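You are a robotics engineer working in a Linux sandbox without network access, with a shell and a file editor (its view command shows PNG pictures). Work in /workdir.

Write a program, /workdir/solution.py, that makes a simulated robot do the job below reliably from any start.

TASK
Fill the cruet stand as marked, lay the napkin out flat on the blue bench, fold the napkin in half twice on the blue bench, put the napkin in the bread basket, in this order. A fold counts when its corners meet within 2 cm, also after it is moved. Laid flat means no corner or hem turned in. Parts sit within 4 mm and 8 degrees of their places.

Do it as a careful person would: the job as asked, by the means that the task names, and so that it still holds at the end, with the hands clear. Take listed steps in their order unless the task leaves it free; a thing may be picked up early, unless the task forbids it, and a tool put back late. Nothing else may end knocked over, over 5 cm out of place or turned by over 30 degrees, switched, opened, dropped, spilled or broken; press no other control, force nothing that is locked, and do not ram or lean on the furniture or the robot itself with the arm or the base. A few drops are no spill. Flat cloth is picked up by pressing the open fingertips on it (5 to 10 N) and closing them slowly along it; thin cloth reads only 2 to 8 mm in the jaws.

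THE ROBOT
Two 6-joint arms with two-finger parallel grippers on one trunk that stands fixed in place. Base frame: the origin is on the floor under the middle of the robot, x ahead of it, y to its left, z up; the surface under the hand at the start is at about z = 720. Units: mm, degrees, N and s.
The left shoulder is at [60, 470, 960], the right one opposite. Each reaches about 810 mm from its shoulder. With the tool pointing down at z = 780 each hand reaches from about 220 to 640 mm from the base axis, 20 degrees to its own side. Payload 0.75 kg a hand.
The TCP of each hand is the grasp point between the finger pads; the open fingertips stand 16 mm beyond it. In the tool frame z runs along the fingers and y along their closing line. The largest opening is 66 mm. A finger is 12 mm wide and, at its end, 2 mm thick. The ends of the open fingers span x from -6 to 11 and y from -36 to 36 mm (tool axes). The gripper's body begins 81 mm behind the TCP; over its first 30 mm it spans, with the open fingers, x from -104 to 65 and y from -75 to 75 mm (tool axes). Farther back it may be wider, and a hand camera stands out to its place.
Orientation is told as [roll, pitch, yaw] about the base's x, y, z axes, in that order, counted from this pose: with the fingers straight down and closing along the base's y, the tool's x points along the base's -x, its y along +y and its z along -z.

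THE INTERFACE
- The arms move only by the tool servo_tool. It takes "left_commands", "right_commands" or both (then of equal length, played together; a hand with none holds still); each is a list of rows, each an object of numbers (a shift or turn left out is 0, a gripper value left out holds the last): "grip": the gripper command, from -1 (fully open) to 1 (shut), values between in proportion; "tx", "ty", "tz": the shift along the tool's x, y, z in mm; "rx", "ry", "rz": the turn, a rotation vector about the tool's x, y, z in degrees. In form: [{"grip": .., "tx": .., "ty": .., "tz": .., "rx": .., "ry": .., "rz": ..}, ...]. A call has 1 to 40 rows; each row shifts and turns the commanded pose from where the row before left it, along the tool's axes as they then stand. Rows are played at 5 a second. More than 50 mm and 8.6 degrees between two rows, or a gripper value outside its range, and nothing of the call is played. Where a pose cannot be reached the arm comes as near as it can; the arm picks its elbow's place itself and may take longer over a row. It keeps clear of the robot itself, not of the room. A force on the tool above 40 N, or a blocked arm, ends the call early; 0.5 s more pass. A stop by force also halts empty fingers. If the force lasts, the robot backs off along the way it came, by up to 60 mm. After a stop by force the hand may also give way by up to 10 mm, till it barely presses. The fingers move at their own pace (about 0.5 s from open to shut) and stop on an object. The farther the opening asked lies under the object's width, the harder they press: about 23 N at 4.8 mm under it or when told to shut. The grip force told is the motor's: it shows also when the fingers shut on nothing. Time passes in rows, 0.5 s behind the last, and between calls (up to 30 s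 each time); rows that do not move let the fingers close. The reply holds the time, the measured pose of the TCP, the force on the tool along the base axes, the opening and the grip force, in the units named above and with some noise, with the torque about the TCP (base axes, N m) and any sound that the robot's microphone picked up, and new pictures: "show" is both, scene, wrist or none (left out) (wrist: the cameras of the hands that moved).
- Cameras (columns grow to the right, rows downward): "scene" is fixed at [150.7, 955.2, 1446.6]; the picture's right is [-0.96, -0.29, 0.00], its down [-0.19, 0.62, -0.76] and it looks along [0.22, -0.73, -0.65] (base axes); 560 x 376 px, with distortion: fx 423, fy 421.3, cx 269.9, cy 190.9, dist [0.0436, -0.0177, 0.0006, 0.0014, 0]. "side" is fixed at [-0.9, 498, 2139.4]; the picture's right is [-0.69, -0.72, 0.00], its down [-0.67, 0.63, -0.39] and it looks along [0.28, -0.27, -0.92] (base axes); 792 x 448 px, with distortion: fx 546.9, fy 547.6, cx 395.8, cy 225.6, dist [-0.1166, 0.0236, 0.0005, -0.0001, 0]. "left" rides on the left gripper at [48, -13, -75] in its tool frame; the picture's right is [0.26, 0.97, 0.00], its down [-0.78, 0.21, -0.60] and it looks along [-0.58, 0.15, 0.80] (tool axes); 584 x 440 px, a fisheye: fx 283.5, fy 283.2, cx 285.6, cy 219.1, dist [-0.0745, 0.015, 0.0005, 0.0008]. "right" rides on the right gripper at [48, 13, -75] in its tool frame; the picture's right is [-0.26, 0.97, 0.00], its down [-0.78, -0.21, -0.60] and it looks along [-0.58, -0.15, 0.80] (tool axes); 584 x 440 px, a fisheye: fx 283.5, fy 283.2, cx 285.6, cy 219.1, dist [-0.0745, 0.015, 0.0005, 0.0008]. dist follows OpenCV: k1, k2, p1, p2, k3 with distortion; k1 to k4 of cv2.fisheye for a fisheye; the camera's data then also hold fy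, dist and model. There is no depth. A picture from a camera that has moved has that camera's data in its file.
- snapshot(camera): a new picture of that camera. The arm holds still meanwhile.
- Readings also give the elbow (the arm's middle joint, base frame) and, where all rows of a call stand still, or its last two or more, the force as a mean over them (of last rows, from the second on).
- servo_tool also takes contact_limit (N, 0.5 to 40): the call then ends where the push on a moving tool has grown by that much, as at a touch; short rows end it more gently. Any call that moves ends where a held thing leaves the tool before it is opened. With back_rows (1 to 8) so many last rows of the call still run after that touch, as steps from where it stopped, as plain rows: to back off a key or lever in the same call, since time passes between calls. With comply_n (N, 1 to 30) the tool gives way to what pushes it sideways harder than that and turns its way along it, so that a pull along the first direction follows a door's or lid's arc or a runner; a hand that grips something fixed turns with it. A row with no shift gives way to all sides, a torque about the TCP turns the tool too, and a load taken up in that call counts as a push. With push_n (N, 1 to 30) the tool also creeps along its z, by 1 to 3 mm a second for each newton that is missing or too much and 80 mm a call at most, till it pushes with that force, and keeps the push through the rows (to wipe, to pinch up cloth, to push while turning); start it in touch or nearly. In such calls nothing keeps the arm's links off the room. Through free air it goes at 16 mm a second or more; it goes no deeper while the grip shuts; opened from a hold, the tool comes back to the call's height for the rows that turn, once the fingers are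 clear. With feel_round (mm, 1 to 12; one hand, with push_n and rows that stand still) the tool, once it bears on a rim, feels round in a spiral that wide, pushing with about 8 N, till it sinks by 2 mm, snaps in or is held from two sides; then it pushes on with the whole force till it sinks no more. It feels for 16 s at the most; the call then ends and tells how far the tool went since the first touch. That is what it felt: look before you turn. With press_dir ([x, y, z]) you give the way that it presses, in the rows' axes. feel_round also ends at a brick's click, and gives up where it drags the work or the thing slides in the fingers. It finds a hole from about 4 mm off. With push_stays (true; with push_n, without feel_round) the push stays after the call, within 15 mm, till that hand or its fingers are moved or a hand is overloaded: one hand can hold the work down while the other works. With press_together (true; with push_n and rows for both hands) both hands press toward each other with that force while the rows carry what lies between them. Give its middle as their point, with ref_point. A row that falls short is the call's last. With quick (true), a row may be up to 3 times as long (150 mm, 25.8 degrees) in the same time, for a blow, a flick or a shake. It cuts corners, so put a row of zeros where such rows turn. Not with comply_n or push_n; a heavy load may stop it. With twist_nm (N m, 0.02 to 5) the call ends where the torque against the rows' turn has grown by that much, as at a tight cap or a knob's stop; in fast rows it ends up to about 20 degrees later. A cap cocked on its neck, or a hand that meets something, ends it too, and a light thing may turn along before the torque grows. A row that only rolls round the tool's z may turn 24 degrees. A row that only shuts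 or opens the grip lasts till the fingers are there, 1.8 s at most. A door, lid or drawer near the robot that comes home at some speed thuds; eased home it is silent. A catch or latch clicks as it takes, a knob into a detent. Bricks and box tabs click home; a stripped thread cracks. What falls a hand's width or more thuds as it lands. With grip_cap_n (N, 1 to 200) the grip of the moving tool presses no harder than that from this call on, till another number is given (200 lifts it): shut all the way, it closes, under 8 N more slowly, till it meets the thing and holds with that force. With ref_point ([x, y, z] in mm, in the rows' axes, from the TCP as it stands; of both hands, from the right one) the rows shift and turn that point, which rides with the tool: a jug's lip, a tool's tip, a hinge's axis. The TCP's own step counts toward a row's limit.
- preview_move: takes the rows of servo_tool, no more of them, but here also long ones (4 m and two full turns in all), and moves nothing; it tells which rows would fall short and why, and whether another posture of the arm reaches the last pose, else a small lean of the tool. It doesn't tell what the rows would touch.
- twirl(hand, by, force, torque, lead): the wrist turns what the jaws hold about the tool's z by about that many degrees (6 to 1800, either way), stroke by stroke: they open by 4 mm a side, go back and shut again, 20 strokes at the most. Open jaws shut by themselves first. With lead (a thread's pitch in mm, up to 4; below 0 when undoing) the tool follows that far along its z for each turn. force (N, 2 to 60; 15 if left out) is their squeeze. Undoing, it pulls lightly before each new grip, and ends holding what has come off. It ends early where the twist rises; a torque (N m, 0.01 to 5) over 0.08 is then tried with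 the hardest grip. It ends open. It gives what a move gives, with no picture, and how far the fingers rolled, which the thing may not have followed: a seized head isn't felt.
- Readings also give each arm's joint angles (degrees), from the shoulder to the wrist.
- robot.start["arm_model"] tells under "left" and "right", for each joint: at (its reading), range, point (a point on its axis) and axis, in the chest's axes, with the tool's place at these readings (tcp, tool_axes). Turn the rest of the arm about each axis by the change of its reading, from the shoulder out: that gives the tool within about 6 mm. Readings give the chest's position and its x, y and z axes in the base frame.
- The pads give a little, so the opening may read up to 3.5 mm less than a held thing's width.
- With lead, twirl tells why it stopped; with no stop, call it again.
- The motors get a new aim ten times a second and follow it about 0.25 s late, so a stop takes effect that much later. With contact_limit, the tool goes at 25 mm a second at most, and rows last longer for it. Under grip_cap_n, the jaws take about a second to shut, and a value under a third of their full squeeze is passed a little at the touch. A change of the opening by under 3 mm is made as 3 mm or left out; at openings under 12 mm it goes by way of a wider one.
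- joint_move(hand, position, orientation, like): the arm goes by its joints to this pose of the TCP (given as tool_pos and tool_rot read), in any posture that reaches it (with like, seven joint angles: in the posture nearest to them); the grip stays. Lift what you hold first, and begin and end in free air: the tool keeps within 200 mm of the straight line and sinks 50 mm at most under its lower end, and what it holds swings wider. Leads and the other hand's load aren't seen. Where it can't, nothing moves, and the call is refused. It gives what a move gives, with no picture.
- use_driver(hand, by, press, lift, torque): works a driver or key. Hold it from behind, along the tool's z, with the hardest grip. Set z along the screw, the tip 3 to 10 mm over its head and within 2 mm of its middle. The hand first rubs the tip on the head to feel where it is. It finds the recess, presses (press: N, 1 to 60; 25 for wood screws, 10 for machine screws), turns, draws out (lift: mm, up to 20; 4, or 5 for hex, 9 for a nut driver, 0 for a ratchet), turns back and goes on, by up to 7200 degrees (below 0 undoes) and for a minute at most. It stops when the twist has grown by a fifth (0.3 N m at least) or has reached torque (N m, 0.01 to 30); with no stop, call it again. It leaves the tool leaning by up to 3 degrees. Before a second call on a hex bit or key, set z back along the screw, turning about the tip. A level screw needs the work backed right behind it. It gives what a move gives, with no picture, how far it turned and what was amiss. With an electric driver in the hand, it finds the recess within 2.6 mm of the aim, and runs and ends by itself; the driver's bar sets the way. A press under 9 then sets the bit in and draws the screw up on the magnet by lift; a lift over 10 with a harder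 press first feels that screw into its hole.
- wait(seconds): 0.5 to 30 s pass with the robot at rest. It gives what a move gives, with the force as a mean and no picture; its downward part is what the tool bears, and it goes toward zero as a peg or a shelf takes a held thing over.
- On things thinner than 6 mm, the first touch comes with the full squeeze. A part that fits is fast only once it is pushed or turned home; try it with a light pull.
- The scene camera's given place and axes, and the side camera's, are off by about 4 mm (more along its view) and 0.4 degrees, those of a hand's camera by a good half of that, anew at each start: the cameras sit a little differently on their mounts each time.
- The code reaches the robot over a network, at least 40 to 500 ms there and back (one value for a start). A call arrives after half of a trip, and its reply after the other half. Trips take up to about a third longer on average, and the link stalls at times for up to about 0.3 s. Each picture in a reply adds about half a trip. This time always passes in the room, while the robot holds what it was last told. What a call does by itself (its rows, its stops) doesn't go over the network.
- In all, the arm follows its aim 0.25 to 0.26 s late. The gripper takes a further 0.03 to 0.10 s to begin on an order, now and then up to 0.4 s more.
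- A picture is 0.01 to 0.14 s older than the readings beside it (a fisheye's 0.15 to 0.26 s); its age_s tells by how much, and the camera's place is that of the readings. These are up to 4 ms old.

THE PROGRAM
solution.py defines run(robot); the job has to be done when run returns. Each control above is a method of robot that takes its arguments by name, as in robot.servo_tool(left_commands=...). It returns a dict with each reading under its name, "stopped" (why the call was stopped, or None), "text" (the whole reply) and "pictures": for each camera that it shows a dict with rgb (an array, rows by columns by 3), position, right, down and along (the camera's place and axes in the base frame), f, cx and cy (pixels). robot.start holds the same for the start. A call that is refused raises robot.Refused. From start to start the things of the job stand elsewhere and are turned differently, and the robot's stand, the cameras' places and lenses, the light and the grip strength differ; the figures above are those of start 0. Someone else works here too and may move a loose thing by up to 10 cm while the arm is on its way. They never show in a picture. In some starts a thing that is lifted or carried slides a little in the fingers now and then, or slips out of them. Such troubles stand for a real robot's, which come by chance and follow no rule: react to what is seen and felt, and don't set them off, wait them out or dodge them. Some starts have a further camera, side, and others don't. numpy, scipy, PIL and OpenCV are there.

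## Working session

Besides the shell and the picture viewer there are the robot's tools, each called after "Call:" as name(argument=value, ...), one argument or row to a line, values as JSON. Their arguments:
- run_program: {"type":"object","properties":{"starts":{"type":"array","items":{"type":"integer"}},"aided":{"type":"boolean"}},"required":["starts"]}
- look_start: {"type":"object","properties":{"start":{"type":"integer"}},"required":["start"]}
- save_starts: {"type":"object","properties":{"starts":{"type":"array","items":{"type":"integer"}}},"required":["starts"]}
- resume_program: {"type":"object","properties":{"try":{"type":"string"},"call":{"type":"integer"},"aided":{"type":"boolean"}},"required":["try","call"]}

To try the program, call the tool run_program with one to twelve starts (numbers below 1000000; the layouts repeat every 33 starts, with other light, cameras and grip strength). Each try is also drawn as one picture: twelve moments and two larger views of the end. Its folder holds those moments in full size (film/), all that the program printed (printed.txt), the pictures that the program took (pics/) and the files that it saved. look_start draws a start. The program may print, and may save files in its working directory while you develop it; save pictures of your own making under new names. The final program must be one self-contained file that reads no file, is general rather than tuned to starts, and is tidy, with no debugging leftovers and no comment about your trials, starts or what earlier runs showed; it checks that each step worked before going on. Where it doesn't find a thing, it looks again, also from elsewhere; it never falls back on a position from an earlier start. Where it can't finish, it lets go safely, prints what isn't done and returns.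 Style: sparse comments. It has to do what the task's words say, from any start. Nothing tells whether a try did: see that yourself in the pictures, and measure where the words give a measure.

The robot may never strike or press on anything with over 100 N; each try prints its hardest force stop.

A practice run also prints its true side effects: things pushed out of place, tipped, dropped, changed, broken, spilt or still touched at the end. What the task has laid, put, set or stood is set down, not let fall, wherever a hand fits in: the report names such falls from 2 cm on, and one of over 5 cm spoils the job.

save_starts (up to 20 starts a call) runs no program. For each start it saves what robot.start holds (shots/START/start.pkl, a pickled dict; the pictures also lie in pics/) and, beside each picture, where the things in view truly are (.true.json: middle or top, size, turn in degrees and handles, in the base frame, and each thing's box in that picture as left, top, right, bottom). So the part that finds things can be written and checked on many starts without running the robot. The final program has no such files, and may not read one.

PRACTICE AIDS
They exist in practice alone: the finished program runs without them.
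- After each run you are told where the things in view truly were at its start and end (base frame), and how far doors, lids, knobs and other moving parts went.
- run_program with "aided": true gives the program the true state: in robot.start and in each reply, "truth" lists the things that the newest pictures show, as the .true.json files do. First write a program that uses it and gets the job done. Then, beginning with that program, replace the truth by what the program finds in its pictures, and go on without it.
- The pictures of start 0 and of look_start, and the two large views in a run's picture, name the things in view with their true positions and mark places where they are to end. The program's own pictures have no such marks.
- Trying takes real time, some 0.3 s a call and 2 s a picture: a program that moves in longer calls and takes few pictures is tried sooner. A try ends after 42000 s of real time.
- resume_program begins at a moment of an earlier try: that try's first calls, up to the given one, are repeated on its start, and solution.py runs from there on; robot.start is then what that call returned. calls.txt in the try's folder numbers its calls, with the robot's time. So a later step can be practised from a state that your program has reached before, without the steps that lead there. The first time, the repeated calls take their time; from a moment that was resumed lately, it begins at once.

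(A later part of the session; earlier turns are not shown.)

```bash
cd /workdir; ls -la dev dev/parts; wc -l dev/parts/*.py; cat solution.py
```

```text
dev:
total 179372
drwxr-xr-x 4 agent agent      4096 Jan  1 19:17 .
drwxr-xr-x 7 agent agent      4096 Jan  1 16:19 ..
drwxr-xr-x 2 agent agent      4096 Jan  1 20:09 __pycache__
-rw-r--r-- 1 agent agent       473 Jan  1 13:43 a1.py
-rw-r--r-- 1 agent agent       306 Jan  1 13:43 a2.py
-rw-r--r-- 1 agent agent       201 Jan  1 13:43 a3.py
-rw-r--r-- 1 agent agent       594 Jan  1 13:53 a4.py
-rw-r--r-- 1 agent agent       718 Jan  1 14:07 a5.py
-rw-r--r-- 1 agent agent      2110 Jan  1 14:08 a6.py
-rw-r--r-- 1 agent agent      2192 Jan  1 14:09 a7.py
-rw-r--r-- 1 agent agent      1275 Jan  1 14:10 a8.py
-rw-r--r-- 1 agent agent      1102 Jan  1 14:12 a9.py
-rw-r--r-- 1 agent agent       881 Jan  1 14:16 b1.py
-rw-r--r-- 1 agent agent      1338 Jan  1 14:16 b2.py
-rw-r--r-- 1 agent agent      1084 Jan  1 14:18 b3.py
-rw-r--r-- 1 agent agent      1748 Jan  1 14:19 b4.py
-rw-r--r-- 1 agent agent      1352 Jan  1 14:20 b5.py
-rw-r--r-- 1 agent agent      1174 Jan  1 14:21 b6.py
-rw-r--r-- 1 agent agent      1013 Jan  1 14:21 b7.py
-rw-r--r-- 1 agent agent      1022 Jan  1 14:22 b8.py
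-rwxr-xr-x 1 agent agent        81 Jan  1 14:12 build.sh
-rw-r--r-- 1 agent agent       348 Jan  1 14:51 c1.py
-rw-r--r-- 1 agent agent       193 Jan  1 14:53 c2.py
-rw-r--r-- 1 agent agent       401 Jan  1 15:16 c3.py
-rw-r--r-- 1 agent agent       235 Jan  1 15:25 c4.py
-rw-r--r-- 1 agent agent      1273 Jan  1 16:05 c5.py
-rw-r--r-- 1 agent agent      1777 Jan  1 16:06 c6.py
-rw-r--r-- 1 agent agent      1356 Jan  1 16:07 c7.py
-rw-r--r-- 1 agent agent 160844013 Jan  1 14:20 cal.pkl
-rw-r--r-- 1 agent agent      2045 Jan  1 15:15 common.py
-rw-r--r-- 1 agent agent       695 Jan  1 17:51 d1.py
-rw-r--r-- 1 agent agent      6154 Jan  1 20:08 devkit.py
-rw-r--r-- 1 agent agent       453 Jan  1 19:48 e1.py
-rw-r--r-- 1 agent agent       516 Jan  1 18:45 e2.py
-rw-r--r-- 1 agent agent      1033 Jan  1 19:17 e3.py
-rw-r--r-- 1 agent agent    179777 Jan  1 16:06 fric.pkl
-rw-r--r-- 1 agent agent      1573 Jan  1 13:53 kin.py
-rwxr-xr-x 1 agent agent       349 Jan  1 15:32 last.sh
-rw-r--r-- 1 agent agent    980668 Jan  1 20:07 o.png
-rw-r--r-- 1 agent agent   1872241 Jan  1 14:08 obs.pkl
-rw-r--r-- 1 agent agent     11475 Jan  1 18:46 old_70.py
drwxr-xr-x 2 agent agent      4096 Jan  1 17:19 parts
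-rw-r--r-- 1 agent agent   4398977 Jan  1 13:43 s_left.png
-rw-r--r-- 1 agent agent   4578921 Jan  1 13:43 s_right.png
-rw-r--r-- 1 agent agent   4055732 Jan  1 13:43 s_scene.png
-rw-r--r-- 1 agent agent   6504746 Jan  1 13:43 s_side.png
-rw-r--r-- 1 agent agent       521 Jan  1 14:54 show.py
-rw-r--r-- 1 agent agent     60411 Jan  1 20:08 sol.py
-rw-r--r-- 1 agent agent      3496 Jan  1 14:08 trk.py
-rw-r--r-- 1 agent agent      1709 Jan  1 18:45 x_stow.py
-rw-r--r-- 1 agent agent       430 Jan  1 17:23 zoom.py

dev/parts:
total 80
drwxr-xr-x 2 agent agent  4096 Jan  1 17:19 .
drwxr-xr-x 4 agent agent  4096 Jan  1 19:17 ..
-rw-r--r-- 1 agent agent 16461 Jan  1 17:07 10_base.py
-rw-r--r-- 1 agent agent 11677 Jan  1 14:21 20_stand.py
-rw-r--r-- 1 agent agent  5406 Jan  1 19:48 30_room.py
-rw-r--r-- 1 agent agent  5215 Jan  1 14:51 50_survey.py
-rw-r--r-- 1 agent agent  5510 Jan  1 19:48 60_napkin.py
-rw-r--r-- 1 agent agent 16142 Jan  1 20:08 70_cloth.py
  376 dev/parts/10_base.py
  249 dev/parts/20_stand.py
  129 dev/parts/30_room.py
  120 dev/parts/50_survey.py
  103 dev/parts/60_napkin.py
  297 dev/parts/70_cloth.py
 1274 total
import sys; sys.path.insert(0,'/workdir/dev')
from devkit import *
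def run(robot):
    g,S,T0,room,nap=setup(robot,'050_start0'); L,R=g.arms; H=Hands(g,S,room); H.middle=83; shot=Shots(g,H,room,nap)
    d=toward(43); a,b=np.array([622,238.])-45*d,np.array([297,-72.])+45*d
    H.stroke({L:[a,a+10*d],R:[b,b-10*d]},5); N,oc=shot(); print(shear(oc)); keep(g,S,'s1.pkl',T0=T0)
    l,r=(oc[2]+oc[3])[:2]/2,(oc[0]+oc[1])[:2]/2; u=unit(l-r)
    def dbg(tag):
        nap(tag)
        if tag=='start':
            for a in g.arms: shot.put(g.look(a).rgb)
    H.debug=dbg
    H.fold(*H.plan_fold(np.array([l-12*u,r+12*u]),66,H.first_places())); N,oc=shot(); print(gaps(oc)); keep(g,S,T0=T0)
```

```bash
cd /workdir/dev; cat parts/10_base.py parts/30_room.py
```

```text
"""Fills the cruet stand, spreads the napkin, folds it twice and lays it in the bread basket."""
import functools
import itertools

import cv2
import numpy as np
from scipy import ndimage
from scipy.optimize import least_squares
from scipy.spatial import cKDTree
from scipy.spatial.transform import Rotation

BENCH_Z = 720.0
UP = np.array([0.0, 0.0, 1.0])
SOFTNESS = np.array([0.33, 0.2, 0.15, 0.4, 0.4, 0.4])  # degrees a newton metre
TOOL_DOWN = np.diag([-1.0, 1.0, -1.0])


class Unfinished(Exception):
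    pass


# ---------------------------------------------------------------- geometry

def turn(vector):
    return Rotation.from_rotvec(np.radians(vector)).as_matrix()


def turn_of(matrix):
    return np.degrees(Rotation.from_matrix(matrix).as_rotvec())


def about_z(angle):
    c, s = np.cos(np.radians(angle)), np.sin(np.radians(angle))
    return np.array([[c, -s, 0], [s, c, 0], [0, 0, 1.0]])


def about_y(angle):
    c, s = np.cos(np.radians(angle)), np.sin(np.radians(angle))
    return np.array([[c, 0, s], [0, 1.0, 0], [-s, 0, c]])


def tool_axes(angles):
    roll, pitch, yaw = angles
    c, s = np.cos(np.radians(roll)), np.sin(np.radians(roll))
    return about_z(yaw) @ about_y(pitch) @ np.array([[1.0, 0, 0], [0, c, -s], [0, s, c]]) @ TOOL_DOWN


def tool_angles(axes):
    return Rotation.from_matrix(axes @ TOOL_DOWN).as_euler("xyz", degrees=True)


def wrap(angle):
    return (angle + 180) % 360 - 180


def norm(vector):
    return np.linalg.norm(vector, axis=-1)


def unit(vector):
    vector = np.asarray(vector, float)
    return vector / (norm(vector)[..., None] + 1e-12)


def heading(vector):
    return np.degrees(np.arctan2(vector[1], vector[0]))


def toward(angle):
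    return np.array([np.cos(np.radians(angle)), np.sin(np.radians(angle))])


def at_height(points, z):
    points = np.asarray(points, float)[..., :2]
    return np.concatenate([points, np.full(points.shape[:-1] + (1,), z)], -1)


def raised(pose, height):
    return np.asarray(pose, float) + [0, 0, height, 0, 0, 0]


# ---------------------------------------------------------------- cameras

class View:
    """A picture with its camera's pose; a hand's picture follows that arm's calibration."""

    def __init__(self, picture, arm=None):
        self.rgb = np.asarray(picture["rgb"])
        self.focal = np.array([picture["f"], picture.get("fy", picture["f"])], float)
        self.middle = np.array([picture["cx"], picture["cy"]], float)
        self.dist = np.array(picture.get("dist", np.zeros(5)), float)
        self.fisheye = picture.get("model") == "fisheye"
        axes = np.array([picture["right"], picture["down"], picture["along"]], float).T
        self.told = np.array(picture["position"], float), Rotation.from_matrix(axes).as_matrix()
        self.arm = arm
        self.position, self.axes = self.told
        if arm:
            self.joints, self.width = arm.joints.copy(), arm.width
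            self.told_tool = arm.forward(self.joints)
            self.update()

    def pose_with(self, errors):
        p0, r0 = self.told_tool
        p1, r1 = self.arm.frame(self.joints, errors)
        return (p1 + r1 @ (r0.T @ (self.told[0] - p0) + errors[6:9]),
                r1 @ turn(errors[9:12]) @ r0.T @ self.told[1])

    def update(self):
        if self.arm:
            self.position, self.axes = self.pose_with(self.arm.errors)
            self.tool = self.arm.frame(self.joints)
        return self

    def project(self, points, pose=None):
        position, axes = pose or (self.position, self.axes)
        local = (np.asarray(points, float) - position) @ axes
        xy, z, k = local[..., :2], local[..., 2:], self.dist
        if self.fisheye:
            radius = norm(xy)[..., None] + 1e-9
            angle = np.minimum(np.arctan2(radius, z), 1.6)
            s = angle ** 2
            flat = xy / radius * angle * (1 + s * (k[0] + s * (k[1] + s * (k[2] + s * k[3]))))
        else:
            xy = np.clip(xy / np.maximum(z, 1), -1.6, 1.6)
            s = np.sum(xy ** 2, -1, keepdims=True)
            flat = (xy * (1 + s * (k[0] + s * (k[1] + s * k[4])))
                    + 2 * xy.prod(-1, keepdims=True) * k[[2, 3]] + (s + 2 * xy ** 2) * k[[3, 2]])
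        return flat * self.focal + self.middle

    def rays(self, pixels):
        flat = (np.asarray(pixels, float) - self.middle) / self.focal
        k, seen = self.dist, norm(flat)[..., None] + 1e-9
        true = seen
        for _ in range(8):
            s = true ** 2
            true = seen / (1 + s * (k[0] + s * (k[1] + (s * (k[2] + s * k[3]) if self.fisheye else 0))))
        angle = true if self.fisheye else np.arctan(true)
        return np.concatenate([flat / seen * np.sin(angle), np.cos(angle)], -1) @ self.axes.T

    def on_plane(self, pixels, z):
        rays = self.rays(pixels)
        return self.position + rays * ((z - self.position[2]) / np.minimum(rays[..., 2:], -1e-3))


def sample(image, pixels, border=0):
    grid = np.asarray(pixels, np.float32)
    shape = grid.shape[:-1]
    count = int(np.prod(shape))
    flat = np.zeros((-(-count // 1024) * 1024, 2), np.float32)
    flat[:count] = grid.reshape(-1, 2)
    values = cv2.remap(image, flat.reshape(-1, 1024, 2), None, cv2.INTER_LINEAR, borderValue=(border,) * 4)
    return values.reshape((-1,) + image.shape[2:])[:count].reshape(shape + image.shape[2:])


def disc(radius):
    return cv2.getStructuringElement(cv2.MORPH_ELLIPSE, (2 * int(radius) + 1,) * 2)


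class Grid:
    """A level raster: rows run along x, columns along y."""

    def __init__(self, low, high, step):
        self.low, self.step = np.array(low, float), step
        self.shape = tuple(np.ceil((np.array(high) - self.low) / step).astype(int))
        self.points = self.point(np.stack(np.indices(self.shape), -1))

    def point(self, cell):
        return self.low + np.asarray(cell) * self.step

    def cell(self, point):
        return (np.asarray(point)[..., :2] - self.low) / self.step

    def read(self, image, points, border=0):
        return sample(image, self.cell(points)[..., ::-1], border)


# ---------------------------------------------------------------- arms

class Arm:
    """Poses are true ones, as [x, y, z, roll, pitch, yaw] with the yaw not wrapped."""

    def __init__(self, start, name):
        self.name, self.side = name, 1 if name == "left" else -1
        model, used = start["arm_model"][name], [0, 1, 3, 4, 5, 6]
        points = np.array(model["point"])[used] + start["chest position"]
        self.shoulder = points[1]
        self.upper, self.fore = norm(points[2] - points[1]), norm(points[4] - points[2])
        self.hand = norm(np.array(model["tcp"]) + start["chest position"] - points[4])
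        self.crank = np.degrees(np.arccos(self.fore / self.upper))
        self.limits = np.array(model["range"])[used]
        self.errors = np.zeros(15)  # joint zeros, the camera's shift and turn on its mount, the shoulder's shift
        self.grip = -1.0
        self.read(start)
        self.command = self.joints - self.lag(self.joints)[0]
        self.goal = self.pose()

    def read(self, reply):
        self.force = np.array(reply[self.name + "_force"], float)
        self.width = reply[self.name + "_grip_width"]
        told = np.array(reply[self.name + "_joint angles"], float)[[0, 1, 3, 4, 5, 6]]
        fine = self.inverse(np.array(reply[self.name + "_tool_pos"]),
                            tool_axes(reply[self.name + "_tool_rot"]), told)[0]
        self.joints = fine if np.abs(fine - told).max() < 0.5 else told

    def forward(self, q):
        base = about_z(-self.side * q[0])
        fore = base @ about_y(q[1] + q[2])
        axes = fore @ about_z(-self.side * q[3]) @ about_y(q[4]) @ about_z(-self.side * q[5])
        elbow = self.shoulder + self.upper * (base @ about_y(q[1] + self.crank))[:, 2]
        return elbow + self.fore * fore[:, 2] + self.hand * axes[:, 2], axes

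    def inverse(self, position, axes, near):
        """Joint angles for a pose, and how many degrees the elbow is from being stretched."""
        wrist = position - self.hand * axes[:, 2] - self.shoulder
        span, azimuth = norm(wrist), heading(wrist)
        cosine = (span ** 2 - self.upper ** 2 - self.fore ** 2) / (2 * self.upper * self.fore)
        bend = np.arccos(np.clip(cosine, -1, 1))
        lift = np.degrees(np.arctan2(norm(wrist[:2]), wrist[2])
                          - np.arctan2(self.fore * np.sin(bend), self.upper + self.fore * np.cos(bend)))
        bend = np.degrees(bend)
        rest = (about_z(azimuth) @ about_y(lift + bend)).T @ axes
        first, last = heading(rest[:, 2]), heading([-rest[2, 0], rest[2, 1]])
        middle = np.degrees(np.arccos(np.clip(rest[2, 2], -1, 1)))
        options = np.array([[-self.side * azimuth, lift - self.crank, bend + self.crank,
                             -self.side * (first + flip), middle * (1 - flip / 90), -self.side * (last + flip)]
                            for flip in (0, 180)])
        options = near + wrap(options - near)
        q = options[np.argmin(np.abs(options - near)[:, 3:].sum(1))]
        return q, bend - 10 if cosine < 1 else -10 - 100 * (cosine - 1)

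    def posture(self, pose):
        """The usual joint angles for a pose, with the wrist bent downward and its roll told by the yaw."""
        roll = self.side * (pose[5] - heading(pose[:2] - self.shoulder[:2]))
        q, spare = self.solve(pose, np.array([0, 0, 90, 0, 80, roll]))
        return q, min(spare, q[4] - 12, 100 - abs(q[3]))

    def frame(self, joints=None, errors=None):
        errors = self.errors if errors is None else errors
        position, axes = self.forward((self.joints if joints is None else joints) + errors[:6])
        return position + errors[12:], axes

    def solve(self, pose, near):
        """The readings at which the tool truly has this pose, and how many degrees the joints have to spare."""
        q, spare = self.inverse(pose[:3] - self.errors[12:], tool_axes(pose[3:]), near + self.errors[:6])
        q = q - self.errors[:6]
        return q, min(spare, (q - self.limits[:, 0]).min(), (self.limits[:, 1] - q).min(), q[2] - self.crank - 10)

    def pose(self):
        position, axes = self.frame()
        angles = tool_angles(axes)
        expected = self.side * (self.joints[5] - self.joints[0])
        angles[2] = expected + wrap(angles[2] - expected)
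        return np.r_[position, angles]

    def lag(self, q):
        """How far the soft joints sag from their command, and how far friction lets them trail it."""
        sines = np.sin(np.radians([q[1] + self.crank, q[1] + q[2], q[1] + q[2] + q[4]]))
        elbow = 3.0 * sines[1] + 0.65 * sines[2]
        shoulder = 5.4 * sines[0] + elbow
        return (np.array([0, 0.2 * shoulder, 0.12 * elbow, 0, 0, 0]),
                np.array([0.18, 0.5 + 0.11 * abs(shoulder), 0.45, 0.15, 0.25, 0.18]))

    def give(self, force):
        """How far a force on the fingers shifts and turns the tool."""
        here, axes = self.frame()
        slopes = np.array([self.frame(self.joints + step)[0] - here for step in np.eye(6)])
        there, bent = self.frame(self.joints + SOFTNESS * (slopes @ force) * 0.0573)
        return np.r_[there - here, wrap(tool_angles(bent) - tool_angles(axes))]

    def drag(self):
        """Where each joint stands in its friction band: 1 when it is being drawn upward, -1 downward."""
        sag, friction = self.lag(self.joints)
        return (self.command + sag - self.joints) / friction

    def assume(self, drag):
        sag, friction = self.lag(self.joints)
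        self.command = self.joints - sag + drag * friction

    def rows(self, poses, grips):
        """Servo rows that lead through the poses; with each, its joint command and how the joints then move."""
        q, drag = self.joints, np.clip(self.drag(), -1, 1)
        position, axes = self.forward(self.command)
        rows, states, run = [], [], np.zeros(6)
        for pose, grip in zip(poses, grips):
            step = self.solve(pose, q)[0] - q
            q, drag = q + step, np.clip(drag + step / 0.06, -1, 1)
            run = np.where(run * step > 0, run, 0) + step
            sag, friction = self.lag(q)
            aim, aim_axes = self.forward(q - sag + drag * friction)
            shift, twist = axes.T @ (aim - position), turn_of(axes.T @ aim_axes)
            shift, twist = shift * min(1, 49.5 / (norm(shift) + 1e-9)), twist * min(1, 8.5 / (norm(twist) + 1e-9))
            position, axes = position + axes @ shift, axes @ turn(twist)
            rows.append(dict(zip(("tx", "ty", "tz", "rx", "ry", "rz", "grip"), map(float, [*shift, *twist, grip]))))
            states.append((self.inverse(position, axes, q)[0], run))
        return rows, states


def grip_for(width):
    return float(np.clip(1 - width / 33.0, -1, 1))


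class Rig:
    def __init__(self, robot):
        self.robot = robot
        self.left, self.right = Arm(robot.start, "left"), Arm(robot.start, "right")
        self.arms = [self.left, self.right]
        self.fixed = [name for name in ("side", "scene") if name in robot.start["pictures"]]

    def other(self, arm):
        return self.right if arm is self.left else self.left

    def note(self, reply):
        self.reply = reply
        for arm in self.arms:
            arm.read(reply)
        return reply["stopped"]

    def play(self, paths, grips=None, pressing=False, **options):
        """Plays equally long lists of poses, one a row; returns why it was stopped, or None."""
        count = len(next(iter(paths.values())))
        size = -(-count // -(-count // 40))
        for first in range(0, count, size):
            commands, states = {}, {}
            for arm, path in paths.items():
                values = np.broadcast_to((grips or {}).get(arm, arm.grip), count)[first:first + size]
                commands[arm.name + "_commands"], states[arm] = arm.rows(path[first:first + size], values)
                arm.grip = float(values[-1])
            stopped = self.note(self.robot.servo_tool(**commands, **options))
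            for arm, path in paths.items():
                (arm.command, run), arm.goal = states[arm][-1], np.array(path[first:first + size][-1])
                if stopped:
                    arm.command, arm.goal = arm.joints - arm.lag(arm.joints)[0], arm.pose()
                elif not pressing:
                    known = np.where(np.abs(run) > 1, np.sign(run), 0)
                    arm.assume(np.clip(arm.drag(), np.where(known > 0, 0.8, -1.2), np.where(known < 0, -0.8, 1.2)))
            if stopped:
                return stopped
        return None

    def move(self, routes, speed=170, grips=None, **options):
        """Moves the arms together along straight lines through their waypoints."""
        routes = {arm: np.vstack([arm.goal, np.atleast_2d(route)]) for arm, route in routes.items()}
        paths = {arm: [] for arm in routes}
        for leg in range(len(next(iter(routes.values()))) - 1):
            steps = np.array([route[leg + 1] - route[leg] for route in routes.values()])
            count = int(max(norm(steps[:, :3]).max() / (speed / 5), norm(steps[:, 3:]).max() / 7)) + 1
            for (arm, route), step in zip(routes.items(), steps):
                paths[arm] += [route[leg] + step * (k + 1) / count for k in range(count)]
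        return self.play(paths, grips, **options)

    def travel(self, routes, speed=170, grips=None):
        stopped = self.move(routes, speed, grips)
        if stopped:
            raise Unfinished("an arm was stopped on its way: " + stopped)

    def settle(self, arms, within=1.0, tries=4):
        for _ in range(tries):
            off = [arm for arm in arms if norm(arm.pose()[:3] - arm.goal[:3]) > within]
            if not off:
                break
            self.play({arm: [arm.goal] for arm in off})

    def set_grip(self, grips, rows=2, **options):
        commands = {}
        for arm, grip in grips.items():
            commands[arm.name + "_commands"] = [{"grip": float(g)} for g in np.linspace(arm.grip, grip, rows + 1)[1:]]
            arm.grip = grip
        return self.note(self.robot.servo_tool(**commands, **options))

    def wait(self, seconds):
        self.note(self.robot.wait(seconds=seconds))

    def look(self, camera):
        arm = camera if isinstance(camera, Arm) else None
        name = arm.name if arm else camera
        return View(self.robot.snapshot(camera=name)["pictures"][name], arm)


# ---------------------------------------------------------------- clearance

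TIP = 16.0
TOUCH_Z = BENCH_Z + 5
DECK_EDGE, DECK_TOP = 181.0, 838.0
BASKET_HALF, BASKET_FLOOR, BASKET_RIM = 125.0, BENCH_Z + 6, BENCH_Z + 30


def box_surface(x, y, z, step):
    axes = [np.linspace(a, b, int(abs(b - a) / step) + 2) for a, b in (x, y, z)]
    points = np.stack(np.meshgrid(*axes, indexing="ij"), -1)
    inner = np.zeros(points.shape[:3], bool)
    inner[1:-1, 1:-1, 1:-1] = True
    return points[~inner]


@functools.lru_cache(None)
def hand_shape(side, width):
    """Points on the gripper in the tool frame."""
    parts = [box_surface((-28, 25), (-75, 75), (-97, -72), 14),
             box_surface((25, 65), (-26 * side, 0), (-92, -68), 14),
             box_surface((-117, -40), (-28, 28), (-137, -93), 16),
             box_surface((-40, 25), (-25, 25), (-225, -97), 20)]
    for sign, z in itertools.product((1, -1), np.linspace(-72, TIP, 12)):
        low, high, thick = (np.interp(z, (-72, -50, -25, 0, TIP), values)
                            for values in ((-28, -24, -17, -8, -6), (28, 28, 20, 13, 11), (24, 22, 15, 8, 3)))
        parts.append([[x, sign * (width / 2 + y), z] for x in np.linspace(low, high, 4) for y in (0, thick)])
    return np.vstack(parts)


def hand_points(arm, pose, width):
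    return hand_shape(arm.side, int(width)) @ tool_axes(pose[3:]).T + pose[:3]


def link_points(arm, pose):
    """Points along the middles of the forearm and the upper arm."""
    q = arm.posture(pose)[0] + arm.errors[:6]
    elbow = arm.shoulder + arm.upper * (about_z(-arm.side * q[0]) @ about_y(q[1] + arm.crank))[:, 2]
    wrist = pose[:3] - arm.hand * tool_axes(pose[3:])[:, 2]
    return np.vstack([np.linspace(wrist, elbow, 12), np.linspace(elbow, arm.shoulder, 8)[1:5]])


def outside(*depths):
    """The distance from a solid, given how far a point lies beyond each of its perpendicular bounds."""
    depths = np.stack(np.broadcast_arrays(*depths), -1)
    return norm(np.maximum(depths, 0)) + np.minimum(depths.max(-1), 0)


def from_post(points, xy, radius, top):
    return outside(norm(points[..., :2] - xy[:2]) - radius, points[..., 2] - top)


def from_block(points, place, half, top):
    local = np.abs((points[..., :2] - place[:2]) @ about_z(place[2])[:2, :2]) - half
    return outside(local[..., 0], local[..., 1], points[..., 2] - top)


def from_stand(points, stand):
    local = (points - on_stand(stand, np.r_[HANDLE, 0])) @ about_z(stand[2])
    ring = outside(np.abs(local[..., 0]) - 3, norm(local[..., 1:] - [0, HANDLE_TOP - 21 - STAND_TOP]) - 22)
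    return np.minimum.reduce([from_block(points, stand, STAND_HALF, STAND_TOP), ring,
                              from_post(points, on_stand(stand, np.r_[HANDLE, 0]), 4, HANDLE_TOP - 20)])


class Room:
    """What is known to stand on and around the bench."""

    def __init__(self, calibration):
        self.calibration = calibration
        self.ledge, self.basket, self.posts = None, None, {}

    @property
    def front(self):
        return max(self.ledge - 530, DECK_EDGE)

    def gap(self, points, without=()):
        x, z = points[..., 0], points[..., 2]
        gaps = [outside(x - DECK_EDGE, z - DECK_TOP, DECK_TOP - 52 - z)]
        if self.ledge:
            gaps.append(self.ledge + 0.6 * np.maximum(z - BENCH_Z - 60, 0) - x)
        if self.basket is not None and "basket" not in without:
            gaps.append(np.maximum(from_block(points, self.basket, BASKET_HALF, BASKET_RIM),
                                   -from_block(points, self.basket, BASKET_HALF - 14, 2000)))
        if "stand" not in without:
            gaps.append(from_stand(points, self.calibration.stand))
        for name, (xy, steps) in self.posts.items():
            if name not in without:
                gaps += [from_post(points, xy, radius, top) for radius, top in steps]
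        return np.minimum.reduce(gaps)

    def clearance(self, arm, pose, width, without=()):
        points = hand_points(arm, pose, width)
        body = points[(points - pose[:3]) @ tool_axes(pose[3:])[:, 2] < -25]
        return min(self.gap(points, without).min(), body[:, 2].min() - BENCH_Z,
                   self.gap(link_points(arm, pose), without).min() - 30)


def between_hands(arms, poses, width):
    clouds = [(hand_points(arm, pose, width), link_points(arm, pose)) for arm, pose in zip(arms, poses)]
    return min(cKDTree(a).query(b)[0].min() - 30 * (i + j) - 4
               for (i, a), (j, b) in itertools.product(enumerate(clouds[0]), enumerate(clouds[1])))


def tip_of(pose):
    return pose[:3] + TIP * tool_axes(pose[3:])[:, 2]


def tipped(tip, axes, yaw):
    """The pose with the fingertips at a point, its yaw near the given one."""
    angles = tool_angles(axes)
    angles[2] = yaw + wrap(angles[2] - yaw)
    return np.r_[tip - TIP * axes[:, 2], angles]


def leaned(arm, pose, spare=5):
    """The pose, leaning outward about the fingertips as far as the reach asks."""
    tip, axes = tip_of(pose), tool_axes(pose[3:])
    hinge = np.cross(unit(np.r_[tip[:2] - arm.shoulder[:2], 0]), UP)
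    for tilt in range(0, 46 if tip[2] < BENCH_Z + 60 else 76, 3):
        moved = tipped(tip, turn(tilt * hinge) @ axes, pose[5])
        if in_reach(arm, moved, spare):
            break
    return moved


def leaning(arm, tip, yaw, spare=5):
    return leaned(arm, tipped(tip, tool_axes([0, 0, yaw]), yaw), spare)
```

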